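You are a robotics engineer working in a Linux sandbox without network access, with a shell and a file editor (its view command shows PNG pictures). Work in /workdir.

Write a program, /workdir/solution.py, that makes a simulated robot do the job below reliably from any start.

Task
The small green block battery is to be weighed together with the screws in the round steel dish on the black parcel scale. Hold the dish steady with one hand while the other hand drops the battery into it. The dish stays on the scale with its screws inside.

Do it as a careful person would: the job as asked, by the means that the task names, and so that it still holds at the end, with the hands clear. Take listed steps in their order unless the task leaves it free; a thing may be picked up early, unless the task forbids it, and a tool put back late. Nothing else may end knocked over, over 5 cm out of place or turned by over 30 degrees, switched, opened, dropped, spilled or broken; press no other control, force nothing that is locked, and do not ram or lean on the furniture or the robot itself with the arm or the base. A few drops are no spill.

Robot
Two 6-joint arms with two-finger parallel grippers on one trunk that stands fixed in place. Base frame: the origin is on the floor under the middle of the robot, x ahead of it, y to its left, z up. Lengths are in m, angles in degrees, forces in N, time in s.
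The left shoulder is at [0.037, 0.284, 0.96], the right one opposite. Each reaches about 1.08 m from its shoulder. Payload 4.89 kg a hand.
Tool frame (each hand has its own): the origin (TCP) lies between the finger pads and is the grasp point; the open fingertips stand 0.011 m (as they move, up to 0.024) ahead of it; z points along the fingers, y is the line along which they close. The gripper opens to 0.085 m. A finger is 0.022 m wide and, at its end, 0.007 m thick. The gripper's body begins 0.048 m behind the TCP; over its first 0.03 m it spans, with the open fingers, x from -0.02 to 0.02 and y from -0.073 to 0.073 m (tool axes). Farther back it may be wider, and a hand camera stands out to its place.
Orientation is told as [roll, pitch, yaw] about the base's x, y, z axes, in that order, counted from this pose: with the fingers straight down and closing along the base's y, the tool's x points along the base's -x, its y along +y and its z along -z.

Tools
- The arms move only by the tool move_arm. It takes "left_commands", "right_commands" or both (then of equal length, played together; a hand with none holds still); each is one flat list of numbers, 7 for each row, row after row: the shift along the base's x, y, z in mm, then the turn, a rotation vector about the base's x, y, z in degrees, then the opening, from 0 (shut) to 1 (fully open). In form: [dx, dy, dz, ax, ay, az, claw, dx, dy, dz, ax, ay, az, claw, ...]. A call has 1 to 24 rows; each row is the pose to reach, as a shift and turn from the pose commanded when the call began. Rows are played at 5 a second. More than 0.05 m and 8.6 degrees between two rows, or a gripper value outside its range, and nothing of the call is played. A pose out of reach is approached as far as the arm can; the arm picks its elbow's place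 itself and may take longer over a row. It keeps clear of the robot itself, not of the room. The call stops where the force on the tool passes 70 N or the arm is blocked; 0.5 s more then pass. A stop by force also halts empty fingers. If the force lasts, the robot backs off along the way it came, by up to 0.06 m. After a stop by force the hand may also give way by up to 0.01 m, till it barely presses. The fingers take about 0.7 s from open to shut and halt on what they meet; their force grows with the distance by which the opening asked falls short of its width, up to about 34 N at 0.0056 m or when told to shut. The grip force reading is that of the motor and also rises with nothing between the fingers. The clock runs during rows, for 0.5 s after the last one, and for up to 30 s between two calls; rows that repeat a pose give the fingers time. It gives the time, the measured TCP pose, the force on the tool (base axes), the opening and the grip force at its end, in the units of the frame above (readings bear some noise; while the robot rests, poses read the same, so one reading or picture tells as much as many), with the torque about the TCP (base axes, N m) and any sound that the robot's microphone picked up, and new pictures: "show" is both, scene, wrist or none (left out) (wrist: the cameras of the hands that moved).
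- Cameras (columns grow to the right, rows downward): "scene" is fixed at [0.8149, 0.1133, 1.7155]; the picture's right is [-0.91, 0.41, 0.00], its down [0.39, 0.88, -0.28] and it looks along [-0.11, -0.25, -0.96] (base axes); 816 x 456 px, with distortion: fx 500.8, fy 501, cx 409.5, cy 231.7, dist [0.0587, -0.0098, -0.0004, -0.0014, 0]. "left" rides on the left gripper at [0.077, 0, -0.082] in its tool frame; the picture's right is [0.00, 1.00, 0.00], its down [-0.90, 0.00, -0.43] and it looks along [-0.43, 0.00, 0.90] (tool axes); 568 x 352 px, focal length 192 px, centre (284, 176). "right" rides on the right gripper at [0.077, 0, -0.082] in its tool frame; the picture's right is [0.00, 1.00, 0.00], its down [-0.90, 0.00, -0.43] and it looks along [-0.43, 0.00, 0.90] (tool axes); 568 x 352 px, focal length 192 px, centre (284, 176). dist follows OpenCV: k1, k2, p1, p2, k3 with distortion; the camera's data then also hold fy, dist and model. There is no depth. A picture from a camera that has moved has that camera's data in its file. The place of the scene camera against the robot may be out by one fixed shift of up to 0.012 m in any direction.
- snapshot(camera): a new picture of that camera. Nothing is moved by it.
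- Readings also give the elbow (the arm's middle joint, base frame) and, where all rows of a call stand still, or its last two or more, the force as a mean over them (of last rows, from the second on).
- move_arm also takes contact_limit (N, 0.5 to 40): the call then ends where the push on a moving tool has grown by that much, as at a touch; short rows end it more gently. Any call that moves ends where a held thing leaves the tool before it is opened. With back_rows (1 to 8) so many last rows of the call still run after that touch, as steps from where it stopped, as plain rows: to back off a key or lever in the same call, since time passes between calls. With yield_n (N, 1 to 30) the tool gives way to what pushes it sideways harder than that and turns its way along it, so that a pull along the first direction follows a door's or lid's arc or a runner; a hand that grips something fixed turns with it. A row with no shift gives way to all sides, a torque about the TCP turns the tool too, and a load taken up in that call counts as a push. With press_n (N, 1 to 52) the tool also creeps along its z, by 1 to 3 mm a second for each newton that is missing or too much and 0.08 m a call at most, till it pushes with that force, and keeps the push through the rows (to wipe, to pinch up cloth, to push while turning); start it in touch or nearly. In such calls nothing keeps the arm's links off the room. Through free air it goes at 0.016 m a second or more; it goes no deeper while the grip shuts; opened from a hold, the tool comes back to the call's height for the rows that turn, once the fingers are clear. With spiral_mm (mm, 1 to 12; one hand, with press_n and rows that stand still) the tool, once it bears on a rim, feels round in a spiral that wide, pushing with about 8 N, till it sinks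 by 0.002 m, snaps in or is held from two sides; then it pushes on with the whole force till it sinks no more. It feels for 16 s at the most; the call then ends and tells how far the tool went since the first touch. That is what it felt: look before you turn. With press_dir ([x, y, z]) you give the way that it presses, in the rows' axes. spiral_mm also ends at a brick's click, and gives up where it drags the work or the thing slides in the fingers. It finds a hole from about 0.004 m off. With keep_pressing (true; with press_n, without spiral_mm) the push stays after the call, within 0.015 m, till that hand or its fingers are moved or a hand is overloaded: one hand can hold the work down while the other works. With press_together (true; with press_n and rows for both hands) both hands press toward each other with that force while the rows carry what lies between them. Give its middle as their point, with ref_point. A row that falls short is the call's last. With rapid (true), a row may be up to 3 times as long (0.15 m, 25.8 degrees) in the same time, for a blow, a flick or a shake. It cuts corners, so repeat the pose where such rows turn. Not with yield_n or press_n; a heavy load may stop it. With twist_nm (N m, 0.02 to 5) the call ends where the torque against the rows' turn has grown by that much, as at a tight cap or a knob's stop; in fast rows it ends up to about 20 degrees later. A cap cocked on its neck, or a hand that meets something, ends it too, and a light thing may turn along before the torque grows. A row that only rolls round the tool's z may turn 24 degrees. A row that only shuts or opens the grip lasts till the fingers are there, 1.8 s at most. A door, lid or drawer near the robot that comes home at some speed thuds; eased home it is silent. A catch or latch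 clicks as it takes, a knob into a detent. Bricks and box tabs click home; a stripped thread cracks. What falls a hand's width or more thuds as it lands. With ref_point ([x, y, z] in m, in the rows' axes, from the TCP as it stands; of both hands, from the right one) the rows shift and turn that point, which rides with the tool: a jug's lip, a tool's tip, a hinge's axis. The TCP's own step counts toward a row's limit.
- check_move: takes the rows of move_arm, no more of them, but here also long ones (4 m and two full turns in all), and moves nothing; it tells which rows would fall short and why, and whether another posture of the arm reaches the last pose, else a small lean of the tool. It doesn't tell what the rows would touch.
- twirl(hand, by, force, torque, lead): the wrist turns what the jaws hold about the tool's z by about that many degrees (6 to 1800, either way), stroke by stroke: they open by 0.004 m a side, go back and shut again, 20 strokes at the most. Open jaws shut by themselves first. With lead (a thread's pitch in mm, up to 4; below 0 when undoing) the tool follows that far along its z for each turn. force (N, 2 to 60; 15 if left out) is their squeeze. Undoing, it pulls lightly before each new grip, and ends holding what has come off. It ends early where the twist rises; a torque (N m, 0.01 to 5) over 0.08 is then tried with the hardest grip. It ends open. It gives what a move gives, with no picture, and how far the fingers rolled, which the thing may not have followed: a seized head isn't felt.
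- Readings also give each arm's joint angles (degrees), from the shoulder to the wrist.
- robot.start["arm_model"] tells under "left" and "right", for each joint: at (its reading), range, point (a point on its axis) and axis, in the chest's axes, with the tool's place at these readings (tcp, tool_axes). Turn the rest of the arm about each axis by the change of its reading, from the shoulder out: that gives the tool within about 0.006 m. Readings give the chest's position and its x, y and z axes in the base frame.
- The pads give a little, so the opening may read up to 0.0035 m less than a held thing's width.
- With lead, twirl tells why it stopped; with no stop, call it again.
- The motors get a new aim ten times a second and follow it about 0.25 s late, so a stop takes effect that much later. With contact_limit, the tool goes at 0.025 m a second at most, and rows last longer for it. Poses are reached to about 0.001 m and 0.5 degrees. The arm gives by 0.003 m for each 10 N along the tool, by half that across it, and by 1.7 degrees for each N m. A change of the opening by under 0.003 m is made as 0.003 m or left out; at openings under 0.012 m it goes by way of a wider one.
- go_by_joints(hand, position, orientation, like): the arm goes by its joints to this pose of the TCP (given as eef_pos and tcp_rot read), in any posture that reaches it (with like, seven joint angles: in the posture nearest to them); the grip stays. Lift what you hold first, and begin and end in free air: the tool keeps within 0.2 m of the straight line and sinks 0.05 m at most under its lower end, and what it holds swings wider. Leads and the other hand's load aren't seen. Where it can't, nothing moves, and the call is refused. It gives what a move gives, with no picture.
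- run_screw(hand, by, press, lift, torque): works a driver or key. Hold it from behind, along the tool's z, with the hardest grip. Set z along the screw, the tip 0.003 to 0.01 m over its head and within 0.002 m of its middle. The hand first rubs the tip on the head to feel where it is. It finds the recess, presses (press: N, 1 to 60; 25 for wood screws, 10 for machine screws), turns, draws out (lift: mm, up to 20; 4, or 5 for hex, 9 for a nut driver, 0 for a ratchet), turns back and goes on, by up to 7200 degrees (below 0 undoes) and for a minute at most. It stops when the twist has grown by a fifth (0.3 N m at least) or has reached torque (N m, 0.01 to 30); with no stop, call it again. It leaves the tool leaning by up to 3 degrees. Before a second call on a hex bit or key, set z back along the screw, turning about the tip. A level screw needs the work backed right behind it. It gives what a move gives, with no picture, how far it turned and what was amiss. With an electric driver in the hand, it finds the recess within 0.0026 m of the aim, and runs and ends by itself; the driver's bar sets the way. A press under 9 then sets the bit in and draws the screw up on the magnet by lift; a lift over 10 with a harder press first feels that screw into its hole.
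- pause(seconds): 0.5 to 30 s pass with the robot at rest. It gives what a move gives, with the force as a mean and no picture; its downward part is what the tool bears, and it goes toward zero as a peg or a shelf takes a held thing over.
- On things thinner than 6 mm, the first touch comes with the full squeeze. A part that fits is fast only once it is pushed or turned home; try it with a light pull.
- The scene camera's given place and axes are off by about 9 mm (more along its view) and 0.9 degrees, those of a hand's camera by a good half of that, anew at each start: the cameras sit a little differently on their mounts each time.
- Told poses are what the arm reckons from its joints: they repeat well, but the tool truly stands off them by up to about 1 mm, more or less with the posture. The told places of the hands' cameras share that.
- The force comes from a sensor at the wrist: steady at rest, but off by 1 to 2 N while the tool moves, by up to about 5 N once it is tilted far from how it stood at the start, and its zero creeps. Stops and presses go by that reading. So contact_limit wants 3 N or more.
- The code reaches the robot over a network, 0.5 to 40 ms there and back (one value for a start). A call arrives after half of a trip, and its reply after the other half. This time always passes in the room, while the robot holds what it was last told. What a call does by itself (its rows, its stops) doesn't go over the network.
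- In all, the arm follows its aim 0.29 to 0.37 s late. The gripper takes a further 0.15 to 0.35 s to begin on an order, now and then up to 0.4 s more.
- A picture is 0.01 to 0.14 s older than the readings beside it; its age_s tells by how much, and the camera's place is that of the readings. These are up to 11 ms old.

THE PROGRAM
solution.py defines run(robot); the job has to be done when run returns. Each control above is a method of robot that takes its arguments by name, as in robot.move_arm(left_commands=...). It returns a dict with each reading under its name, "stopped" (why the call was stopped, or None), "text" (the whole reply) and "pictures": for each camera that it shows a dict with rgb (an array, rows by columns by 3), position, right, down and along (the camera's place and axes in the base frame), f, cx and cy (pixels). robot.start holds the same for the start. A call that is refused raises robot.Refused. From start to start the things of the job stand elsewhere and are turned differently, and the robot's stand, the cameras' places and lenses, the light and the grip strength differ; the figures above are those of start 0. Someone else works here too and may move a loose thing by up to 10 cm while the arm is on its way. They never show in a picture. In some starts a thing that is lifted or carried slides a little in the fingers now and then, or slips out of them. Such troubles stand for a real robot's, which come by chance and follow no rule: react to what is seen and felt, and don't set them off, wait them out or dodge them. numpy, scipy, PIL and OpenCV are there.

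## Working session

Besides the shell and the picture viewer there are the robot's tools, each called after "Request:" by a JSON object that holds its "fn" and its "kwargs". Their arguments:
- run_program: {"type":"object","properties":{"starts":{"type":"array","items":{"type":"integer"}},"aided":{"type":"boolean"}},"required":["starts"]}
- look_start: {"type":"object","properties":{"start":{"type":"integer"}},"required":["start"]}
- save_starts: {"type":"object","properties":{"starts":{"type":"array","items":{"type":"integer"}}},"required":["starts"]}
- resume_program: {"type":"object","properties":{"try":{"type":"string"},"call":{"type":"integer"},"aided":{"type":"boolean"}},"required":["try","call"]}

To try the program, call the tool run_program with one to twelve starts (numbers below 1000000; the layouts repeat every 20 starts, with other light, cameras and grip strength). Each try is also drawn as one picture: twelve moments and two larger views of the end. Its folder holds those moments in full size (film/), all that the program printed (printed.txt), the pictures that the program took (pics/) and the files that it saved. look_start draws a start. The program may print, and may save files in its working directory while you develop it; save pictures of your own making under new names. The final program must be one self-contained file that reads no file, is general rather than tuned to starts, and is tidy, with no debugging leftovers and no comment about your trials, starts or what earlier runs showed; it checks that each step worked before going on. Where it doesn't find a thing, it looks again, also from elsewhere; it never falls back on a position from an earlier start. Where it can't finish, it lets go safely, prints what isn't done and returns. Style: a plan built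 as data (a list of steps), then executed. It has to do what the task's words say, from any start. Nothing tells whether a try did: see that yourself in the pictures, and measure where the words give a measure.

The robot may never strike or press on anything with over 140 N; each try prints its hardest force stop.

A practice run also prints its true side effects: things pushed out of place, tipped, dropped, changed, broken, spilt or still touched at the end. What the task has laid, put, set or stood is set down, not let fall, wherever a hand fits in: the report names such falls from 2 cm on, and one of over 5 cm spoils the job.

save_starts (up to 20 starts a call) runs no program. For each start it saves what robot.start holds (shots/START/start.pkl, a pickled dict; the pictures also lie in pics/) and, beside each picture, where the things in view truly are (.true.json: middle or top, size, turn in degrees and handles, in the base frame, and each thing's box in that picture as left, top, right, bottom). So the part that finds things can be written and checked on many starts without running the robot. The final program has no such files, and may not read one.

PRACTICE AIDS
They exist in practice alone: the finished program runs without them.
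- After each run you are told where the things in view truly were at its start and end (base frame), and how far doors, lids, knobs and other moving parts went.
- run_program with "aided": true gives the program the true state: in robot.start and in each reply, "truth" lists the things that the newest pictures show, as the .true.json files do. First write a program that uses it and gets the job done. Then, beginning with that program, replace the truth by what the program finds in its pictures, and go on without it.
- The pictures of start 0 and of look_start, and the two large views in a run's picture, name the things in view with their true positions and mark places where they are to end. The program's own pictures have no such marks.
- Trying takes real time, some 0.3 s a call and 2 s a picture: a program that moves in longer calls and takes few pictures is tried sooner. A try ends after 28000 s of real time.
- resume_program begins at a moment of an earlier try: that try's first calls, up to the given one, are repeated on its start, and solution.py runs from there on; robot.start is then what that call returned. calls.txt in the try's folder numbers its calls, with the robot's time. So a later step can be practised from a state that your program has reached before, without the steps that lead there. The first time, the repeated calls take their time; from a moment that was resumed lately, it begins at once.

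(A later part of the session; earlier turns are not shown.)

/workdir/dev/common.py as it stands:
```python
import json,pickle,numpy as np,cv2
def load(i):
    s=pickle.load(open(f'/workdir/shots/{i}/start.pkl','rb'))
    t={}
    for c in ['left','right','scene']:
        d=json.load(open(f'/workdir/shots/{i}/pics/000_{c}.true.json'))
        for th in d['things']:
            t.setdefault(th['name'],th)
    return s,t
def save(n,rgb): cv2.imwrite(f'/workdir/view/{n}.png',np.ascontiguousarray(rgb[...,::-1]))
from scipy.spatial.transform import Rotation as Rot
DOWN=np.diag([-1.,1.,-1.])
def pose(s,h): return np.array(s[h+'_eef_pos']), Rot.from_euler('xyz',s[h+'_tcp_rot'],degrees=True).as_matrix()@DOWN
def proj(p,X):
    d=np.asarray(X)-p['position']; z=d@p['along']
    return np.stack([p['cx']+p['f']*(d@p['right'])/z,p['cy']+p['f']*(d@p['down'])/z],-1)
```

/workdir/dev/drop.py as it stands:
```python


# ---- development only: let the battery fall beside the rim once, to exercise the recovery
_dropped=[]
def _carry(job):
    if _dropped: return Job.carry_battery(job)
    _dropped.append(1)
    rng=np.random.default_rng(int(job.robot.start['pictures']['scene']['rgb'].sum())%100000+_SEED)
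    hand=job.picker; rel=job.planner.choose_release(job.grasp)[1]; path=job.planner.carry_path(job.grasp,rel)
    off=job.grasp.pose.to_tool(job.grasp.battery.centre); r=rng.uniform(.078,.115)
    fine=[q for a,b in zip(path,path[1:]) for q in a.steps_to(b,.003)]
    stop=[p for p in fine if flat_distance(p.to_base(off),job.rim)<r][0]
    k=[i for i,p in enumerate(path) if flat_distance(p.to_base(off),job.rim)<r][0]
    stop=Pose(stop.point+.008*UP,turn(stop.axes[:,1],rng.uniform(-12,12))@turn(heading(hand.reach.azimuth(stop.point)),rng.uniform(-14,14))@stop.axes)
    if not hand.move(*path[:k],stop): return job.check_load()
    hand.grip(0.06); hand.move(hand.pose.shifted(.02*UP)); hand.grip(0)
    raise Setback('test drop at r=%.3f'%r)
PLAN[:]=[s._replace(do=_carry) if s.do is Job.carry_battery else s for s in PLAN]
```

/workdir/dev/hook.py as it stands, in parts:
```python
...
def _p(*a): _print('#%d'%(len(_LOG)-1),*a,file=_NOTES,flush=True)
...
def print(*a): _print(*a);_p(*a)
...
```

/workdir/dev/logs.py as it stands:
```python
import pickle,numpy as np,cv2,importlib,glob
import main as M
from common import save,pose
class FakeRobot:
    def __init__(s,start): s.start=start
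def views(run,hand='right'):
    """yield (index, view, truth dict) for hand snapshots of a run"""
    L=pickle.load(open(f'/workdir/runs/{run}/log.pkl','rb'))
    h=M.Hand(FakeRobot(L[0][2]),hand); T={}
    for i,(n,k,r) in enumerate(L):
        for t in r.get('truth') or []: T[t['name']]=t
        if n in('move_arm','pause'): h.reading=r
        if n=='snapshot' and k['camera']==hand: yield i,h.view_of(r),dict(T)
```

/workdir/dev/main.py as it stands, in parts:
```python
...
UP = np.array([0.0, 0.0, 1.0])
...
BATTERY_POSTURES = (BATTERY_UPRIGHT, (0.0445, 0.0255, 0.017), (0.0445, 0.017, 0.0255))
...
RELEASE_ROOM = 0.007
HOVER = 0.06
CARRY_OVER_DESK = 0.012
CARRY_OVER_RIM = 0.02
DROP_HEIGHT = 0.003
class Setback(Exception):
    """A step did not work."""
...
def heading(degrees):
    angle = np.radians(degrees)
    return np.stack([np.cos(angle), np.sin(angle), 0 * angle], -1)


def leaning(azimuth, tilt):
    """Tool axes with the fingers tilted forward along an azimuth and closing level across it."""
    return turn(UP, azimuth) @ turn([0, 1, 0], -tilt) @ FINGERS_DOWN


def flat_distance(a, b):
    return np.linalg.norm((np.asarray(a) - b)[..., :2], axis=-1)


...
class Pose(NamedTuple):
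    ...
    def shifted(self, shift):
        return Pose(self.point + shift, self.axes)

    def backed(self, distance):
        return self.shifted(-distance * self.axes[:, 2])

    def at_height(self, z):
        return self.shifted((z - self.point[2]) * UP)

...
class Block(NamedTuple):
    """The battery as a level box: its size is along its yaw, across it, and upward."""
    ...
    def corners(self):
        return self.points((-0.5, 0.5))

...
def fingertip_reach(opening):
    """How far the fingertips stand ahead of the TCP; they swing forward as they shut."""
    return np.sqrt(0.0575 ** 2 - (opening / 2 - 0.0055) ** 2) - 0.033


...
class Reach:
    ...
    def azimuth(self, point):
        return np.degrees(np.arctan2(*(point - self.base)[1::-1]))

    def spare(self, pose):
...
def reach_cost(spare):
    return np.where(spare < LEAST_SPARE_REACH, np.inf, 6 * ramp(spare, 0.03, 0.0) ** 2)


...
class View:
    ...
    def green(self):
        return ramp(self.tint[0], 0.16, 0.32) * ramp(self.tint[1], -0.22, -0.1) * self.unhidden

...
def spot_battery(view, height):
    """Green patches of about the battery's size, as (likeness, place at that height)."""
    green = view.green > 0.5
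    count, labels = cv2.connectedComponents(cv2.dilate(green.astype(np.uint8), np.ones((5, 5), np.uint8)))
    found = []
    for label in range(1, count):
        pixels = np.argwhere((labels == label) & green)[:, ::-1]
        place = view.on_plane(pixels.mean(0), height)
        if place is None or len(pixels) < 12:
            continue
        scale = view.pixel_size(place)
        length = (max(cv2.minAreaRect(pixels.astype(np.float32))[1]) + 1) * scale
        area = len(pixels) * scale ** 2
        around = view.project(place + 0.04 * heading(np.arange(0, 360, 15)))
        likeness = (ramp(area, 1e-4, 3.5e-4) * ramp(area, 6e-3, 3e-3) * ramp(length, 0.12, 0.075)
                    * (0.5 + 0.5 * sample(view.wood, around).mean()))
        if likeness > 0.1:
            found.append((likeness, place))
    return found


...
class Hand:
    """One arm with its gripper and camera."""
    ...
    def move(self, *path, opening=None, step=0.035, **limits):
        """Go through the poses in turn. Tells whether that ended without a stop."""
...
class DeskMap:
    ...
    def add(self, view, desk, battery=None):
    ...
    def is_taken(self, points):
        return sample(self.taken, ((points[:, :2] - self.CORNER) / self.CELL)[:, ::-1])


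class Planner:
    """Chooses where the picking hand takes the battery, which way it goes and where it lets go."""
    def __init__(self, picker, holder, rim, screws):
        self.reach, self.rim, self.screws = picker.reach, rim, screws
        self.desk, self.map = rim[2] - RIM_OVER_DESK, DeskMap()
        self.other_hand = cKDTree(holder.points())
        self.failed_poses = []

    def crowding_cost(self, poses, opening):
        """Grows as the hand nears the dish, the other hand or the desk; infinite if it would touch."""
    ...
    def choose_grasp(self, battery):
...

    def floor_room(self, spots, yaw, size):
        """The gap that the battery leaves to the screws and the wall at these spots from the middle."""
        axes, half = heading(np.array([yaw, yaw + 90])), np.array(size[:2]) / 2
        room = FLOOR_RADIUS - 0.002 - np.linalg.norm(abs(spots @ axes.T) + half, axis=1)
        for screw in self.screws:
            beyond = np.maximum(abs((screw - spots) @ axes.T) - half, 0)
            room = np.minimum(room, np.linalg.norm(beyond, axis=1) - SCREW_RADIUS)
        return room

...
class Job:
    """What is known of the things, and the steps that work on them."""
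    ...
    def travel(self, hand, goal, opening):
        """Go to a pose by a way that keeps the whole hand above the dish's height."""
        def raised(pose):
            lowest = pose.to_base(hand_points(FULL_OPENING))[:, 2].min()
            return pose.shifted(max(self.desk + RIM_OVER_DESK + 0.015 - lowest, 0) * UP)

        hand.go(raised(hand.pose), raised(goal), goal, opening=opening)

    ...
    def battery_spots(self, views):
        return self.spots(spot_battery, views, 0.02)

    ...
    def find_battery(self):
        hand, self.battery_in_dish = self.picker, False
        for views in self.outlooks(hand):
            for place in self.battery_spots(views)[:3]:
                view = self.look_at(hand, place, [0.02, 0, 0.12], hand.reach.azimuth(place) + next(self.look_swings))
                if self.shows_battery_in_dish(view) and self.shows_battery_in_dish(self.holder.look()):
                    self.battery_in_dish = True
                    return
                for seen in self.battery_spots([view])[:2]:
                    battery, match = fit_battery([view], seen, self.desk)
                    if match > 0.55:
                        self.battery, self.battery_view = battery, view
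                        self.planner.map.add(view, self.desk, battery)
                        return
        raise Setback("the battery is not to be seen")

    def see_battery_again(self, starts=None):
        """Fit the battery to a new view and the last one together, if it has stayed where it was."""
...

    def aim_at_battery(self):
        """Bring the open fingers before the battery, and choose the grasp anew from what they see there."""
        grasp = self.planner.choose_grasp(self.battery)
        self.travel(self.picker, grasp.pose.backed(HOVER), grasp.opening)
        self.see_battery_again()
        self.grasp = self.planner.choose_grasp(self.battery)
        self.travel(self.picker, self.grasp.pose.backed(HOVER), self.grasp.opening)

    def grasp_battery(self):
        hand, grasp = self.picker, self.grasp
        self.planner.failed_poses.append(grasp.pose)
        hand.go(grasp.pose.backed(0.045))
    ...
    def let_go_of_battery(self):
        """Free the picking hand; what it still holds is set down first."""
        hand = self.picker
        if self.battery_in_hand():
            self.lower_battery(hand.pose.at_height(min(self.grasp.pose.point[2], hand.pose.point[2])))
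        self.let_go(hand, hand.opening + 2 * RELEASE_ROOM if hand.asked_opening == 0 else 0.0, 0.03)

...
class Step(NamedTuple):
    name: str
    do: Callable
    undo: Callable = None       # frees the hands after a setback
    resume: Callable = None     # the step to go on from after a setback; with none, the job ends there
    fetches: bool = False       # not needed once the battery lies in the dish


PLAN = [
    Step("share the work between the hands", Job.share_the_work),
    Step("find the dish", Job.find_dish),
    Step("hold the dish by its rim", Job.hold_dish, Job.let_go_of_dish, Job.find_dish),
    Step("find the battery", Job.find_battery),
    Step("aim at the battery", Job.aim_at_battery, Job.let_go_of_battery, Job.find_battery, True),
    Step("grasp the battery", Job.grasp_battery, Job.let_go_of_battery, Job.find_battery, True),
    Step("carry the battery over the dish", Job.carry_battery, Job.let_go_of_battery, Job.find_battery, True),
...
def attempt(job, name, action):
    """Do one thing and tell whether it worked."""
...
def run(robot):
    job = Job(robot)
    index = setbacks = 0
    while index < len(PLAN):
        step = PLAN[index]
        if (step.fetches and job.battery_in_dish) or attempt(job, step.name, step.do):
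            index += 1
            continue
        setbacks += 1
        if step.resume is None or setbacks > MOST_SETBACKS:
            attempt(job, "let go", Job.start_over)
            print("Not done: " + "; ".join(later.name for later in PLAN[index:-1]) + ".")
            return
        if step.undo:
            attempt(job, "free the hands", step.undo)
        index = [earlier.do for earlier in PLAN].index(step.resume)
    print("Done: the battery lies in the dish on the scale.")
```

```bash
cd /workdir/dev; cp main.py main_v2.py; python3 - <<'E'
s=open('main.py').read()
def rep(a,b):
    global s
    assert s.count(a)==1,(s.count(a),a)
    s=s.replace(a,b)
rep('''    """Green patches of about the battery's size, as (likeness, place at that height)."""''',
    '''    """Green patches of about the battery's size, whole in the picture, as (likeness, place at that height)."""''')
rep('''        if place is None or len(pixels) < 12:
            continue
''','''        if place is None or len(pixels) < 12 or min(pixels.min(), (green.shape[::-1] - pixels).min()) < 4:
            continue
''')
rep('''                for seen in self.battery_spots([view])[:2]:
                    battery, match''','''                for seen in [spot for spot in self.battery_spots([view]) if flat_distance(spot, place) < 0.13][:2]:
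                    battery, match''')
rep('''        self.reach, self.rim, self.screws = picker.reach, rim, screws
''','''        self.reach, self.side, self.rim, self.screws = picker.reach, picker.side, rim, screws
''')
rep('''    def floor_room(self, spots, yaw, size):''','''    def choose_drag(self, battery):
        """Poses between which the shut fingertips on the battery's top draw it toward the desk beside the dish."""
        outward, goal = self.reach.azimuth(battery.centre), self.rim + [-0.05, 0.17 * self.side, 0]
        options = []
        for off, tilt, nearer, way in product((0, -25, 25), range(20, 65, 5), (0.0, 0.006), range(0, 360, 20)):
            axes, shift = leaning(outward + off, tilt), DRAG * heading(way)
            top = battery.centre + battery.size[2] / 2 * UP - nearer * heading(outward)
            pose = Pose(top - axes @ [0.011, 0, fingertip_reach(0)], axes)
            left_over = flat_distance(top + shift, goal) - flat_distance(top, goal) + DRAG
            if left_over < DRAG:
                cost = (tilt / 25 + abs(off) / 50 + 100 * nearer + 60 * left_over + reach_cost(self.reach.spare(pose))
                        + 4 * self.map.is_taken(battery.corners() + shift).mean())
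                options.append((cost, [pose, pose.shifted(shift / 2), pose.shifted(shift)]))
        for cost, poses in sorted(options, key=lambda option: option[0]):
            if cost < np.inf and self.crowding_cost(poses, 0.0) < 3:
                return poses[0], poses[-1]
        raise Setback("not even the battery's top is in reach")

    def floor_room(self, spots, yaw, size):''')
rep('''HOVER = 0.06
''','''HOVER = 0.06
DRAG = 0.05
''')
rep('''    def aim_at_battery(self):
        """Bring the open fingers before the battery, and choose the grasp anew from what they see there."""
        grasp = self.planner.choose_grasp(self.battery)
        self.travel(self.picker, grasp.pose.backed(HOVER), grasp.opening)
        self.see_battery_again()
        self.grasp = self.planner.choose_grasp(self.battery)
        self.travel(self.picker, self.grasp.pose.backed(HOVER), self.grasp.opening)

    def grasp_battery(self):
        hand, grasp = self.picker, self.grasp
''','''    def choose_grasp(self):
        self.grasp = self.planner.choose_grasp(self.battery)

    def drag_battery(self):
        """Draw a battery that cannot be grasped where it lies to a better place."""
        hand = self.picker
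        start, end = self.planner.choose_drag(self.battery)
        self.travel(hand, start.shifted(0.015 * UP), 0)
        if not hand.move(start.shifted(-0.006 * UP), contact_limit=3):
            hand.move(end.at_height(hand.pose.point[2]), step=0.005, press_n=4, press_dir=(-UP).tolist())
        self.let_go_of_battery()

    def aim_at_battery(self):
        self.travel(self.picker, self.grasp.pose.backed(HOVER), self.grasp.opening)
        self.see_battery_again()

    def grasp_battery(self):
        hand, grasp = self.picker, self.grasp
        self.travel(hand, grasp.pose.backed(HOVER), grasp.opening)
''')
rep('''    Step("aim at the battery", Job.aim_at_battery, Job.let_go_of_battery, Job.find_battery, True),
''','''    Step("choose a grasp", Job.choose_grasp, Job.drag_battery, Job.find_battery, True),
    Step("aim at the battery", Job.aim_at_battery, Job.let_go_of_battery, Job.find_battery, True),
    Step("choose the grasp from close by", Job.choose_grasp, Job.drag_battery, Job.find_battery, True),
''')
rep('''    undo: Callable = None       # frees the hands after a setback
''','''    mend: Callable = None       # what to do after a setback
''')
rep('''        if step.undo:
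            attempt(job, "free the hands", step.undo)
''','''        if step.mend:
            attempt(job, "prepare a new attempt", step.mend)
''')
open('main.py','w').write(s)
E
cat t10.py | head -40
```

```text
from logs import *
import sys,time
tiles=[]
for run in sorted(glob.glob('/workdir/runs/'+sys.argv[1]+'*')):
    L=pickle.load(open(run+'/log.pkl','rb')); name=run.split('/')[-1]
    T={}
    for _,_,r in L[:18]:
        for t in r.get('truth') or []: T[t['name']]=t
    hs={h:M.Hand(FakeRobot(L[0][2]),h) for h in('left','right')}
    hs['left'].reading=L[12][2]
    rim=np.array(T['steel parts dish']['centre'])+[0,0,.021]
    P=M.Planner(hs['right'],hs['left'],rim,np.array([[-.018,-.012,0],[.02,-.018,0],[.01,.02,0]]))
    t=T['block battery']; b=M.Block(np.array(t['centre'])-[0,0,.0017],t['yaw'],M.BATTERY_UPRIGHT)
    P.map.add(hs['right'].first_view,.75); P.map.add([v for i,v,_ in views(name,'left') if i==4][0],.75)
    P.map.add([v for i,v,_ in views(name) if i==17][0],.75,b)
    t0=time.time(); g=P.choose_grasp(b); c,rel=P.choose_release(g); path=P.carry_path(g,rel)
    print(name,'az %.0f open %.3f tilt %.0f spare %.3f z %.3f'%(g.azimuth,g.opening,np.degrees(np.arccos(-g.pose.axes[2,2])),P.reach.spare(g.pose),g.pose.point[2]),'%.1fs'%(time.time()-t0),[int(1000*(p.point[2]-g.pose.point[2])) for p in path],'minspare %.3f'%min(P.reach.spare(p) for p in path))
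    im=np.repeat((255-P.map.taken*150).astype(np.uint8)[...,None],3,2).copy()
    f=lambda p:tuple((((p[:2]-P.map.CORNER)/.002)[::-1]).round().astype(int).tolist())
    cv2.circle(im,f(rim),37,(0,0,255),1)
    for p in path: cv2.circle(im,f(p.point),2,(255,0,0),-1)
    tiles.append(im[80:360,100:500][::-1,::-1])
while len(tiles)%4: tiles.append(tiles[0]*0)
save('t10',np.vstack([np.hstack(tiles[i:i+4]) for i in range(0,len(tiles),4)]))
```

```bash
cd /workdir/dev; cat > t15.py <<'E'
from logs import *
import sys,time
name=sys.argv[1]
L=pickle.load(open(f'/workdir/runs/{name}/log.pkl','rb'))
T={}
for _,_,r in L[:18]:
    for t in r.get('truth') or []: T[t['name']]=t
hs={h:M.Hand(FakeRobot(L[0][2]),h) for h in('left','right')}
hs['left'].reading=[r for n,k,r in L[:16] if 'left_commands' in k][-1]
rim=np.array(T['steel parts dish']['centre'])+[0,0,.021]; print(rim)
P=M.Planner(hs['right'],hs['left'],rim,np.array([[-.018,-.012,0],[.02,-.018,0],[.01,.02,0]]))
P.map.add(hs['right'].first_view,.75); P.map.add([v for i,v,_ in views(name,'left')][1],.75)
P.map.add([v for i,v,_ in views(name) if i>=17][1],.75)
size=M.BATTERY_POSTURES[int(sys.argv[2])]
for dx in (.09,.06,.03,0,-.04):
    row=[]
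    for dy in (-.11,-.14,-.18):
        cell=''
        for yaw in (0,45,90,135):
            b=M.Block(np.r_[rim[:2]+[dx,dy],.75+size[2]/2],yaw,size)
            try: P.choose_grasp(b); cell+='G'
            except M.Setback:
                try: a,e=P.choose_drag(b); cell+='d'
                except M.Setback: cell+='X'
        row.append(cell)
    print(dx,row,flush=True)
E
time python3 t15.py 012_start28 1
```

```text
[1.001 0.1   0.811]
0.09 ['XXXX', 'XXXX', 'XXXX']
0.06 ['dGdd', 'GGGG', 'GGGG']
0.03 ['dGdG', 'GGGG', 'GGGG']
0 ['GGGG', 'GGGG', 'GGGG']
-0.04 ['GGGG', 'GGGG', 'GGGG']
real	0m23.949s
user	0m24.013s
sys	0m0.363s
```

```bash
cd /workdir/dev; (cat main.py hook.py drop.py; echo "_SEED=2") > ../solution.py; python3 -c "import ast;ast.parse(open('../solution.py').read())"
```

```text
(no output)
```

Request:
{"fn": "run_program", "kwargs": {"starts": [28], "aided": true}}

```text
start 28: the program ran to its end; ended at 75 s after 56 calls; force stops 0; side effects: none; picture: runs/013_start28/film.png
truly, at the start (base frame, m): steel parts dish middle [0.998, 0.1, 0.789], turned -90.0 degrees; block battery middle [0.896, -0.193, 0.774], turned -75.0 degrees
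truly, at the end (base frame, m): steel parts dish middle [1.0, 0.1, 0.789], turned -89.0 degrees; block battery middle [0.962, 0.08, 0.795], turned -149.0 degrees; parcel scale tare button middle [0.894, 0.045, 0.769], slid to -0.0 (shut 0.0, open 0.002); case screw middle [1.01, 0.12, 0.786], turned -69.0 degrees; case screw middle [0.983, 0.087, 0.786], turned 11.0 degrees; parcel scale middle [0.98, 0.1, 0.759], turned -90.0 degrees; case screw middle [1.021, 0.082, 0.786], turned 126.0 degrees; hard drive middle [1.192, 0.165, 0.76], turned -89.0 degrees; patch lead middle [1.203, 0.359, 0.753]; hard drive middle [1.192, -0.095, 0.76], turned -89.0 degrees; hard drive middle [1.193, 0.034, 0.76], turned -91.0 degrees; cross screwdriver middle [1.135, -0.255, 0.765], turned -86.0 degrees
truly, parts that move: parcel scale tare button slides from 0 (shut) to 2 (open) mm: -0 at the start, -0 to -0 on the way, -0 at the end; label print button slides from 0 (shut) to 2 (open) mm: -0 at the start, -0 to -0 on the way, -0 at the end; dock clone button slides from 0 (shut) to 2 (open) mm: -0 at the start, -0 to -0 on the way, -0 at the end; cable test button slides from 0 (shut) to 2 (open) mm: -0 at the start, -0 to -0 on the way, -0 at the end; cable tester power switch slides from 0 (shut) to 12 (open) mm: 0 at the start, 0 to 0 on the way, 0 at the end
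Could not carry the battery over the dish: test drop at r=0.109.
Done: the battery lies in the dish on the scale.
```

```bash
cd /workdir/dev; cat > forcedrag.py <<'E'


# ---- development only: refuse one grasp choice before and one after the test drop, to exercise the drag
_refused=set()
def _choose_or_refuse(job):
    key=len(_dropped)
    if key not in _refused:
        _refused.add(key); _p('before drag',_TRUE['block battery']['centre'],_TRUE['block battery']['tilt']); raise Setback('test refusal at %s'%job.battery.centre.round(3))
    return Job.choose_grasp(job)
PLAN[:]=[s._replace(do=_choose_or_refuse) if s.do is Job.choose_grasp else s for s in PLAN]
E
(cat main.py hook.py drop.py forcedrag.py; echo "_SEED=2") > ../solution.py
```

```text
(no output)
```

Request:
{"fn": "run_program", "kwargs": {"starts": [28], "aided": true}}

```text
start 28: the program ran to its end; ended at 103 s after 76 calls; force stops 0; side effects: none; picture: runs/014_start28/film.png
truly, at the start (base frame, m): steel parts dish middle [0.998, 0.1, 0.789], turned -90.0 degrees; block battery middle [0.896, -0.193, 0.774], turned -75.0 degrees
truly, at the end (base frame, m): steel parts dish middle [1.0, 0.1, 0.789], turned -89.0 degrees; block battery middle [0.968, 0.109, 0.791], turned -63.0 degrees; parcel scale tare button middle [0.894, 0.045, 0.769], slid to -0.0 (shut 0.0, open 0.002); case screw middle [1.01, 0.12, 0.786], turned -69.0 degrees; parcel scale middle [0.98, 0.1, 0.759], turned -90.0 degrees; case screw middle [1.02, 0.082, 0.786], turned 126.0 degrees; hard drive middle [1.192, 0.165, 0.76], turned -89.0 degrees; patch lead middle [1.203, 0.359, 0.753]; hard drive middle [1.193, 0.034, 0.76], turned -91.0 degrees; hard drive middle [1.192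, -0.095, 0.76], turned -89.0 degrees; cross screwdriver middle [1.135, -0.255, 0.765], turned -86.0 degrees
truly, parts that move: parcel scale tare button slides from 0 (shut) to 2 (open) mm: -0 at the start, -0 to -0 on the way, -0 at the end; label print button slides from 0 (shut) to 2 (open) mm: -0 at the start, -0 to -0 on the way, -0 at the end; dock clone button slides from 0 (shut) to 2 (open) mm: -0 at the start, -0 to -0 on the way, -0 at the end; cable test button slides from 0 (shut) to 2 (open) mm: -0 at the start, -0 to -0 on the way, -0 at the end; cable tester power switch slides from 0 (shut) to 12 (open) mm: 0 at the start, 0 to 0 on the way, 0 at the end
Could not choose a grasp: test refusal at [ 0.898 -0.191  0.77 ].
Could not carry the battery over the dish: test drop at r=0.109.
Could not choose a grasp: test refusal at [ 0.942 -0.006  0.759].
Done: the battery lies in the dish on the scale.
```

```bash
cd /workdir/runs; cut -c1-230 014_start28/notes.txt
```

```text
#5        find_screws [[-19.0, -12.0], [9.0, 18.0], [18.0, -17.0]] 0.0s
#20        fit_battery ([0.8979, -0.1915, 0.7705], 105.4, (0.0255, 0.017, 0.0445), 0.83, 'err', ([1.9, 1.5, -2.0], -75.0, 0)) 0.4s
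#20 before drag [0.896, -0.193, 0.774] 0
#20 Could not choose a grasp: test refusal at [ 0.898 -0.191  0.77 ].
#22    #22 27.2 right [0.8998, -0.1909, 0.8252] [0.0, -19.9, 15.3] F [0.8, -0.4, 1.5] o 0.0 elb 66.1 stopped in row 1 (right hand): the force on the tool changed by as muc 
#30        fit_battery ([0.899, -0.1908, 0.7701], 107.6, (0.0255, 0.017, 0.0445), 0.8, 'err', ([2.0, 1.2, -2.4], -75.0, 0)) 0.4s
#30        grasp az 18 width 0.0255 open 0.051 tilt 40 spare 0.194 release cost 1.23 spare 0.031 [-0.041 -0.022  0.011] 0.9s
#32        fit_battery ([0.8984, -0.1904, 0.7721], 105.7, (0.0255, 0.017, 0.0445), 0.96, 'err', ([1.4, 1.6, -0.4], -75.0, 0)) 0.7s
#32        fit_battery ([0.8992, -0.19, 0.7718], 106.4, (0.0255, 0.017, 0.0445), 0.96, 'err', ([2.2, 2.0, -0.7], -75.0, 0)) 0.0s
#32        grasp az 16 width 0.0255 open 0.052 tilt 40 spare 0.194 release cost 1.23 spare 0.031 [-0.041 -0.022  0.011] 0.8s
#36        fit_battery ([0.8974, -0.191, 0.7727], 105.6, (0.0255, 0.017, 0.0445), 0.95, 'err', ([0.4, 1.0, 0.2], -75.0, 0)) 0.0s
#36        fit_battery ([0.8972, -0.1913, 0.7728], 106.4, (0.0255, 0.017, 0.0445), 0.96, 'err', ([0.2, 0.7, 0.3], -75.0, 0)) 0.0s
#41 Could not carry the battery over the dish: test drop at r=0.109.
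#46        fit_battery ([0.942, -0.0064, 0.7592], -21.1, (0.0445, 0.0255, 0.017), 0.95, 'err', ([2.0, 1.6, 1.7], -110.0, 90)) 0.3s
#46 before drag [0.94, -0.008, 0.759] 90
#46 Could not choose a grasp: test refusal at [ 0.942 -0.006  0.759].
#48    #48 65.0 right [0.9439, -0.0051, 0.7944] [0.1, -20.2, 25.3] F [1.0, -0.5, 1.6] o 0.0 elb 30.0 stopped in row 2 (right hand): the force on the tool changed by as muc 
#56        fit_battery ([0.9549, -0.0584, 0.7569], 160.3, (0.0445, 0.0255, 0.017), 0.96, 'err', ([3.9, 1.6, -0.6], -110.0, 90)) 0.3s
#56        grasp az -20 width 0.0255 open 0.052 tilt 40 spare 0.070 release cost 5.94 spare 0.025 [-0.047  0.001  0.02 ] 1.5s
#58        fit_battery ([0.9533, -0.0594, 0.7598], -19.0, (0.0445, 0.0255, 0.017), 0.94, 'err', ([2.3, 0.6, 2.3], -110.0, 90)) 0.8s
#58        fit_battery ([0.9568, -0.061, 0.7582], -19.5, (0.0445, 0.0255, 0.017), 0.95, 'err', ([5.8, -1.0, 0.7], -110.0, 90)) 0.0s
#58        grasp az -19 width 0.0255 open 0.052 tilt 40 spare 0.074 release cost 5.94 spare 0.025 [-0.047  0.001  0.02 ] 1.2s
#62        fit_battery ([0.9564, -0.0611, 0.7583], -19.4, (0.0445, 0.0255, 0.017), 0.94, 'err', ([5.4, -1.1, 0.8], -110.0, 90)) 0.0s
#62        fit_battery ([0.9551, -0.061, 0.7587], -19.6, (0.0445, 0.0255, 0.017), 0.94, 'err', ([4.1, -1.0, 1.2], -110.0, 90)) 0.0s
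#76 Done: the battery lies in the dish on the scale.
```

```bash
cd /workdir/dev; python3 - <<'E'
import pickle
L=pickle.load(open('/workdir/runs/014_start28/log.pkl','rb'))
for i in (21,22,23,24,25,47,48,49,50):
    n,k,r=L[i]; print(i,n,{a:b for a,b in k.items() if 'commands' not in a},k.get('right_commands',[])[-7:],r['clock'],r['right_eef_pos'],r['right_wrist_force'],r['right_opening'],r['stopped'])
print(L[23][2]['text'])
E
```

```text
21 move_arm {'show': 'none'} [-12.166, -4.613, -56.632, 3.914, -14.377, 0.061, 0.0] 25.9 [0.9003, -0.1909, 0.8344] [0.0, -0.9, 1.4] 0.0 None
22 move_arm {'show': 'none', 'contact_limit': 3} [-0.466, -0.013, -21.132, -0.0, 0.0, -0.038, 0.0] 27.2 [0.8998, -0.1909, 0.8252] [0.8, -0.4, 1.5] 0.0 stopped in row 1 (right hand): the force on the tool changed by as much as was asked; the commanded pose now lies on the row's line, as far along as the tool got
23 move_arm {'show': 'none', 'press_n': 4, 'press_dir': [-0.0, -0.0, -1.0]} [25.034, 43.289, 0.0, 0.026, -0.096, -0.038, 0.0] 30.2 [0.9248, -0.1472, 0.8121] [0.5, -1.1, 0.8] 0.0 None
24 move_arm {'show': 'none'} [0.0, 0.0, 0.0, 0.0, 0.0, 0.0, 0.165] 31.4 [0.9248, -0.1473, 0.8121] [0.1, -1.1, 0.8] 0.014 None
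25 move_arm {'show': 'none'} [-19.794, -5.415, 86.382, 0.0, 0.0, 0.0, 0.165] 33.4 [0.9051, -0.1534, 0.899] [0.5, -0.9, 0.3] 0.014 None
47 move_arm {'show': 'none'} [18.242, 13.86, -81.331, 3.064, -4.358, -19.961, 0.0] 63.5 [0.9438, -0.0053, 0.8085] [0.4, -0.9, 0.7] 0.0 None
48 move_arm {'show': 'none', 'contact_limit': 3} [0.042, -0.24, -20.231, -0.17, 0.141, -0.21, 0.0] 65.0 [0.9439, -0.0051, 0.7944] [1.0, -0.5, 1.6] 0.0 stopped in row 2 (right hand): the force on the tool changed by as much as was asked; the commanded pose now lies on the row's line, as far along as the tool got
49 move_arm {'show': 'none', 'press_n': 4, 'press_dir': [-0.0, -0.0, -1.0]} [8.624, -49.68, 0.0, -0.17, 0.141, -0.21, 0.0] 68.0 [0.9528, -0.0548, 0.7944] [0.3, 0.6, 3.8] 0.0 None
50 move_arm {'show': 'none'} [0.0, 0.0, 0.0, 0.0, 0.0, 0.0, 0.165] 69.6 [0.953, -0.0551, 0.7947] [0.4, -0.6, 4.5] 0.014 None
clock: 30.2
left_eef_pos: [0.9954, 0.1761, 0.8169]
left_tcp_rot: [-20.2, -14.4, 5.1]
left_wrist_force: [0.4, -2.5, 1.3]
left_moment: [0.42, 0.09, 0.04]
left_opening: 0.0051
left_finger_force: 38.2
left_joint angles: [2.1, 70.6, 0.0, 33.2, 120.6, 71.8, 7.3]
left_elbow: [0.4599, 0.3981, 1.1012]
right_eef_pos: [0.9248, -0.1472, 0.8121]
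right_tcp_rot: [0.0, -19.9, 15.3]
right_wrist_force: [0.5, -1.1, 0.8]
right_moment: [0.18, 0.11, 0.03]
right_opening: 0.0
right_finger_force: 29.8
right_joint angles: [8.4, 59.4, 0.0, 56.3, 135.5, 87.6, -6.5]
right_elbow: [0.421, -0.36, 1.1761]
right joints allow a turn about the tool's z of: [180.0, -160.0]
chest position: [-0.0001, -0.0001, 0.9601]
chest axes: [[1.0, 0.0, 0.0], [0.0, 1.0, 0.0], [0.0, 0.0, 1.0]]
```

```bash
cd /workdir/dev; python3 - <<'E'
s=open('main.py').read()
a='''            hand.move(end.at_height(hand.pose.point[2]), step=0.005, press_n=4, press_dir=(-UP).tolist())
'''
b='''            here = hand.pose
            hand.move(here, here, end.at_height(here.point[2]), step=0.005, press_n=4, press_dir=[0, 0, -1])
'''
assert a in s
open('main.py','w').write(s.replace(a,b))
E
sed -i 's/rng.uniform(.078,.115)/rng.uniform(.07,.105)/' drop.py
(cat main.py hook.py drop.py; echo "_SEED=3") > ../solution.py
```

```text
(no output)
```

Request:
{"fn": "run_program", "kwargs": {"starts": [40,42,43,44,45,46,48,49], "aided": true}}

```text
start 40: the program ran to its end; ended at 135 s after 94 calls; force stops 0; side effects: none; picture: runs/015_start40/film.png
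truly, at the start (base frame, m): steel parts dish middle [0.898, 0.1, 0.789], turned -90.0 degrees; block battery middle [0.837, -0.24, 0.774], turned 35.0 degrees; parcel scale tare button middle [0.794, 0.045, 0.769], slid to -0.0 (shut 0.0, open 0.002); parcel scale middle [0.88, 0.1, 0.759], turned -90.0 degrees
truly, at the end (base frame, m): steel parts dish middle [0.9, 0.099, 0.789], turned -88.0 degrees; block battery middle [0.883, 0.119, 0.795], turned -26.0 degrees; parcel scale tare button middle [0.795, 0.045, 0.769], slid to -0.0 (shut 0.0, open 0.002); parcel scale middle [0.88, 0.1, 0.759], turned -90.0 degrees; hard drive middle [1.092, 0.165, 0.76], turned -89.0 degrees; patch lead middle [1.103, 0.359, 0.753]; hard drive middle [1.093, 0.034, 0.76], turned -91.0 degrees; hard drive middle [1.092, -0.095, 0.76], turned -89.0 degrees; cross screwdriver middle [1.035, -0.255, 0.765], turned -86.0 degrees; right patch plug middle [1.168, 0.26, 0.757], turned -90.0 degrees
truly, parts that move: parcel scale tare button slides from 0 (shut) to 2 (open) mm: -0 at the start, -0 to -0 on the way, -0 at the end; label print button slides from 0 (shut) to 2 (open) mm: -0 at the start, -0 to -0 on the way, -0 at the end; cable test button slides from 0 (shut) to 2 (open) mm: -0 at the start, -0 to -0 on the way, -0 at the end; dock clone button slides from 0 (shut) to 2 (open) mm: -0 at the start, -0 to -0 on the way, -0 at the end; dock test button slides from 0 (shut) to 2 (open) mm: -0 at the start, -0 to -0 on the way, -0 at the end; dock erase button slides from 0 (shut) to 2 (open) mm: -0 at the start, -0 to -0 on the way, -0 at the end
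Could not carry the battery over the dish: test drop at r=0.105.
Could not aim at the battery: the battery is no longer where it was.
Could not carry the battery over the dish: the battery slipped out of the fingers.
Could not grasp the battery: the fingers did not shut on the battery.
Done: the battery lies in the dish on the scale.

start 42: the program ran to its end; ended at 78 s after 56 calls; force stops 0; side effects: none; picture: runs/015_start42/film.png
truly, at the start (base frame, m): steel parts dish middle [0.898, 0.05, 0.789], turned -90.0 degrees; block battery middle [0.984, -0.299, 0.774], turned -178.0 degrees
truly, at the end (base frame, m): steel parts dish middle [0.898, 0.05, 0.789], turned -90.0 degrees; block battery middle [0.881, 0.077, 0.791], turned 149.0 degrees; parcel scale tare button middle [0.794, -0.005, 0.769], slid to -0.0 (shut 0.0, open 0.002); case screw middle [0.88, 0.038, 0.786], turned 10.0 degrees; case screw middle [0.908, 0.07, 0.786], turned -71.0 degrees; case screw middle [0.917, 0.032, 0.786], turned 125.0 degrees; parcel scale middle [0.88, 0.05, 0.759], turned -90.0 degrees; hard drive middle [1.092, 0.115, 0.76], turned -89.0 degrees; patch lead middle [1.103, 0.309, 0.753]; hard drive middle [1.093, -0.016, 0.76], turned -91.0 degrees; hard drive middle [1.092, -0.145, 0.76], turned -89.0 degrees; cross screwdriver middle [1.035, -0.305, 0.765], turned -86.0 degrees; right patch plug middle [1.168, 0.21, 0.757], turned -90.0 degrees
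truly, parts that move: parcel scale tare button slides from 0 (shut) to 2 (open) mm: -0 at the start, -0 to -0 on the way, -0 at the end; dock clone button slides from 0 (shut) to 2 (open) mm: -0 at the start, -0 to -0 on the way, -0 at the end; label print button slides from 0 (shut) to 2 (open) mm: -0 at the start, -0 to -0 on the way, -0 at the end; cable test button slides from 0 (shut) to 2 (open) mm: -0 at the start, -0 to -0 on the way, -0 at the end; dock test button slides from 0 (shut) to 2 (open) mm: -0 at the start, -0 to -0 on the way, -0 at the end; dock erase button slides from 0 (shut) to 2 (open) mm: -0 at the start, -0 to -0 on the way, -0 at the end
Could not carry the battery over the dish: test drop at r=0.090.
Done: the battery lies in the dish on the scale.

start 43: the program ran to its end; ended at 80 s after 57 calls; force stops 0; side effects: none; picture: runs/015_start43/film.png
truly, at the start (base frame, m): steel parts dish middle [0.948, 0.05, 0.789], turned -90.0 degrees; block battery middle [0.882, -0.293, 0.774], turned -90.0 degrees; parcel scale tare button middle [0.844, -0.005, 0.769], slid to -0.0 (shut 0.0, open 0.002)
truly, at the end (base frame, m): steel parts dish middle [0.947, 0.05, 0.789], turned -90.0 degrees; block battery middle [0.931, 0.069, 0.795], turned 129.0 degrees; parcel scale tare button middle [0.844, -0.005, 0.769], slid to -0.0 (shut 0.0, open 0.002); case screw middle [0.967, 0.032, 0.786], turned 125.0 degrees; case screw middle [0.958, 0.07, 0.786], turned -70.0 degrees; parcel scale middle [0.93, 0.05, 0.759], turned -90.0 degrees; hard drive middle [1.142, 0.115, 0.76], turned -89.0 degrees; patch lead middle [1.153, 0.309, 0.753]; hard drive middle [1.143, -0.016, 0.76], turned -91.0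 degrees; hard drive middle [1.142, -0.145, 0.76], turned -89.0 degrees; cross screwdriver middle [1.085, -0.305, 0.765], turned -86.0 degrees; right patch plug middle [1.218, 0.21, 0.757], turned -90.0 degrees
truly, parts that move: parcel scale tare button slides from 0 (shut) to 2 (open) mm: -0 at the start, -0 to -0 on the way, -0 at the end; label print button slides from 0 (shut) to 2 (open) mm: -0 at the start, -0 to -0 on the way, -0 at the end; cable test button slides from 0 (shut) to 2 (open) mm: -0 at the start, -0 to -0 on the way, -0 at the end; dock clone button slides from 0 (shut) to 2 (open) mm: -0 at the start, -0 to -0 on the way, -0 at the end; dock test button slides from 0 (shut) to 2 (open) mm: -0 at the start, -0 to -0 on the way, -0 at the end; dock erase button slides from 0 (shut) to 2 (open) mm: -0 at the start, -0 to -0 on the way, -0 at the end
Could not carry the battery over the dish: test drop at r=0.074.
Done: the battery lies in the dish on the scale.

start 44: the program ran to its end; ended at 95 s after 69 calls; force stops 0; side effects: none; picture: runs/015_start44/film.png
truly, at the start (base frame, m): steel parts dish middle [0.948, 0.1, 0.789], turned -90.0 degrees; block battery middle [0.847, -0.207, 0.774], turned -85.0 degrees
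truly, at the end (base frame, m): steel parts dish middle [0.947, 0.101, 0.789], turned -91.0 degrees; block battery middle [0.92, 0.114, 0.791], turned 120.0 degrees; parcel scale tare button middle [0.844, 0.045, 0.769], slid to -0.0 (shut 0.0, open 0.002); case screw middle [0.929, 0.089, 0.786], turned 10.0 degrees; case screw middle [0.957, 0.121, 0.786], turned -71.0 degrees; case screw middle [0.967, 0.083, 0.786], turned 124.0 degrees; parcel scale middle [0.93, 0.1, 0.759], turned -90.0 degrees; hard drive middle [1.142, 0.165, 0.76], turned -89.0 degrees; patch lead middle [1.153, 0.359, 0.753]; hard drive middle [1.143, 0.034, 0.76], turned -91.0 degrees; hard drive middle [1.142, -0.095, 0.76], turned -89.0 degrees; cross screwdriver middle [1.085, -0.255, 0.765], turned -86.0 degrees; right patch plug middle [1.218, 0.26, 0.757], turned -90.0 degrees
truly, parts that move: parcel scale tare button slides from 0 (shut) to 2 (open) mm: -0 at the start, -0 to -0 on the way, -0 at the end; label print button slides from 0 (shut) to 2 (open) mm: -0 at the start, -0 to -0 on the way, -0 at the end; cable test button slides from 0 (shut) to 2 (open) mm: -0 at the start, -0 to -0 on the way, -0 at the end; cable tester power switch slides from 0 (shut) to 12 (open) mm: 0 at the start, 0 to 0 on the way, 0 at the end; dock clone button slides from 0 (shut) to 2 (open) mm: -0 at the start, -0 to -0 on the way, -0 at the end; dock test button slides from 0 (shut) to 2 (open) mm: -0 at the start, -0 to -0 on the way, -0 at the end
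Could not carry the battery over the dish: test drop at r=0.102.
Could not carry the battery over the dish: the battery slipped out of the fingers.
Done: the battery lies in the dish on the scale.

start 45: the program ran to its end; ended at 71 s after 56 calls; force stops 0; side effects: none; picture: runs/015_start45/film.png
truly, at the start (base frame, m): steel parts dish middle [0.948, 0.1, 0.789], turned -90.0 degrees; block battery middle [1.029, -0.015, 0.774], turned 0.0 degrees; parcel scale tare button middle [0.844, 0.045, 0.769], slid to -0.0 (shut 0.0, open 0.002)
truly, at the end (base frame, m): steel parts dish middle [0.948, 0.1, 0.789], turned -90.0 degrees; block battery middle [0.939, 0.104, 0.791], turned 45.0 degrees; parcel scale tare button middle [0.844, 0.045, 0.769], slid to -0.0 (shut 0.0, open 0.002); case screw middle [0.926, 0.084, 0.786], turned 13.0 degrees; case screw middle [0.958, 0.12, 0.786], turned -70.0 degrees; parcel scale middle [0.93, 0.1, 0.759], turned -90.0 degrees; hard drive middle [1.142, 0.165, 0.76], turned -89.0 degrees; hard drive middle [1.143, 0.034, 0.76], turned -91.0 degrees; hard drive middle [1.142, -0.095, 0.76], turned -89.0 degrees; patch lead middle [1.153, 0.359, 0.753]; cross screwdriver middle [1.085, -0.255, 0.765], turned -86.0 degrees; right patch plug middle [1.218, 0.26, 0.757], turned -90.0 degrees
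truly, parts that move: parcel scale tare button slides from 0 (shut) to 2 (open) mm: -0 at the start, -0 to -0 on the way, -0 at the end; label print button slides from 0 (shut) to 2 (open) mm: -0 at the start, -0 to -0 on the way, -0 at the end; dock clone button slides from 0 (shut) to 2 (open) mm: -0 at the start, -0 to -0 on the way, -0 at the end; cable test button slides from 0 (shut) to 2 (open) mm: -0 at the start, -0 to -0 on the way, -0 at the end; dock test button slides from 0 (shut) to 2 (open) mm: -0 at the start, -0 to -0 on the way, -0 at the end; dock erase button slides from 0 (shut) to 2 (open) mm: -0 at the start, -0 to -0 on the way, -0 at the end
Could not carry the battery over the dish: test drop at r=0.103.
Done: the battery lies in the dish on the scale.

start 46: the program ran to its end; ended at 75 s after 57 calls; force stops 0; side effects: none; picture: runs/015_start46/film.png
truly, at the start (base frame, m): steel parts dish middle [0.948, 0.1, 0.789], turned -90.0 degrees; block battery middle [1.017, -0.325, 0.774], turned 179.0 degrees
truly, at the end (base frame, m): steel parts dish middle [0.947, 0.1, 0.789], turned -91.0 degrees; block battery middle [0.918, 0.111, 0.791], turned -59.0 degrees; parcel scale tare button middle [0.844, 0.045, 0.769], slid to -0.0 (shut 0.0, open 0.002); case screw middle [0.958, 0.12, 0.786], turned -71.0 degrees; case screw middle [0.967, 0.082, 0.786], turned 124.0 degrees; parcel scale middle [0.93, 0.1, 0.759], turned -90.0 degrees; hard drive middle [1.142, 0.165, 0.76], turned -89.0 degrees; patch lead middle [1.153, 0.359, 0.753]; hard drive middle [1.143, 0.034, 0.76], turned -91.0 degrees; hard drive middle [1.142, -0.095, 0.76], turned -89.0 degrees; cross screwdriver middle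 [1.085, -0.255, 0.765], turned -86.0 degrees; right patch plug middle [1.218, 0.26, 0.757], turned -90.0 degrees
truly, parts that move: parcel scale tare button slides from 0 (shut) to 2 (open) mm: -0 at the start, -0 to -0 on the way, -0 at the end; cable test button slides from 0 (shut) to 2 (open) mm: -0 at the start, -0 to -0 on the way, -0 at the end; dock clone button slides from 0 (shut) to 2 (open) mm: -0 at the start, -0 to -0 on the way, -0 at the end; cable tester power switch slides from 0 (shut) to 12 (open) mm: 0 at the start, 0 to 0 on the way, 0 at the end; label print button slides from 0 (shut) to 2 (open) mm: -0 at the start, -0 to -0 on the way, -0 at the end; dock erase button slides from 0 (shut) to 2 (open) mm: -0 at the start, -0 to -0 on the way, -0 at the end; dock test button slides from 0 (shut) to 2 (open) mm: -0 at the start, -0 to -0 on the way, -0 at the end
Could not carry the battery over the dish: test drop at r=0.076.
Done: the battery lies in the dish on the scale.

start 48: the program ran to its end; ended at 82 s after 60 calls; force stops 0; side effects: none; picture: runs/015_start48/film.png
truly, at the start (base frame, m): steel parts dish middle [0.998, 0.1, 0.789], turned -90.0 degrees; block battery middle [0.896, -0.193, 0.774], turned -75.0 degrees
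truly, at the end (base frame, m): steel parts dish middle [0.999, 0.1, 0.789], turned -89.0 degrees; block battery middle [0.967, 0.105, 0.791], turned 119.0 degrees; parcel scale tare button middle [0.894, 0.045, 0.769], slid to -0.0 (shut 0.0, open 0.002); case screw middle [1.008, 0.12, 0.786], turned -69.0 degrees; parcel scale middle [0.98, 0.1, 0.759], turned -90.0 degrees; case screw middle [1.019, 0.082, 0.786], turned 126.0 degrees; hard drive middle [1.192, 0.165, 0.76], turned -88.0 degrees; patch lead middle [1.202, 0.359, 0.753]; hard drive middle [1.193, 0.034, 0.76], turned -91.0 degrees; hard drive middle [1.192, -0.095, 0.76], turned -89.0 degrees; cross screwdriver middle [1.135, -0.255, 0.765], turned -86.0 degrees
truly, parts that move: parcel scale tare button slides from 0 (shut) to 2 (open) mm: -0 at the start, -0 to -0 on the way, -0 at the end; label print button slides from 0 (shut) to 2 (open) mm: -0 at the start, -0 to -0 on the way, -0 at the end; cable test button slides from 0 (shut) to 2 (open) mm: -0 at the start, -0 to -0 on the way, -0 at the end; dock clone button slides from 0 (shut) to 2 (open) mm: -0 at the start, -0 to -0 on the way, -0 at the end; dock test button slides from 0 (shut) to 2 (open) mm: -0 at the start, -0 to -0 on the way, -0 at the end; dock erase button slides from 0 (shut) to 2 (open) mm: -0 at the start, -0 to -0 on the way, -0 at the end
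Could not carry the battery over the dish: test drop at r=0.077.
Done: the battery lies in the dish on the scale.

start 49: the program ran to its end; ended at 81 s after 56 calls; force stops 0; side effects: none; picture: runs/015_start49/film.png
truly, at the start (base frame, m): steel parts dish middle [0.948, 0.15, 0.789], turned -90.0 degrees; block battery middle [0.819, 0.003, 0.774], turned 81.0 degrees; parcel scale tare button middle [0.844, 0.095, 0.769], slid to -0.0 (shut 0.0, open 0.002)
truly, at the end (base frame, m): steel parts dish middle [0.946, 0.15, 0.789], turned -92.0 degrees; block battery middle [0.911, 0.127, 0.795], turned 34.0 degrees; parcel scale tare button middle [0.844, 0.095, 0.769], slid to -0.0 (shut 0.0, open 0.002); case screw middle [0.956, 0.17, 0.786], turned -72.0 degrees; case screw middle [0.927, 0.138, 0.786], turned 8.0 degrees; parcel scale middle [0.93, 0.15, 0.759], turned -90.0 degrees; case screw middle [0.964, 0.131, 0.786], turned 123.0 degrees; hard drive middle [1.142, 0.215, 0.76], turned -89.0 degrees; patch lead middle [1.153, 0.409, 0.753]; hard drive middle [1.142, -0.045, 0.76], turned -89.0 degrees; cross screwdriver middle [1.085, -0.205, 0.765], turned -86.0 degrees; hard drive middle [1.143, 0.084, 0.76], turned -91.0 degrees; right patch plug middle [1.218, 0.31, 0.757], turned -90.0 degrees
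truly, parts that move: parcel scale tare button slides from 0 (shut) to 2 (open) mm: -0 at the start, -0 to -0 on the way, -0 at the end; dock clone button slides from 0 (shut) to 2 (open) mm: -0 at the start, -0 to -0 on the way, -0 at the end; label print button slides from 0 (shut) to 2 (open) mm: -0 at the start, -0 to -0 on the way, -0 at the end; cable test button slides from 0 (shut) to 2 (open) mm: -0 at the start, -0 to -0 on the way, -0 at the end; dock test button slides from 0 (shut) to 2 (open) mm: -0 at the start, -0 to -0 on the way, -0 at the end; dock erase button slides from 0 (shut) to 2 (open) mm: -0 at the start, -0 to -0 on the way, -0 at the end
Could not carry the battery over the dish: test drop at r=0.079.
Done: the battery lies in the dish on the scale.
```

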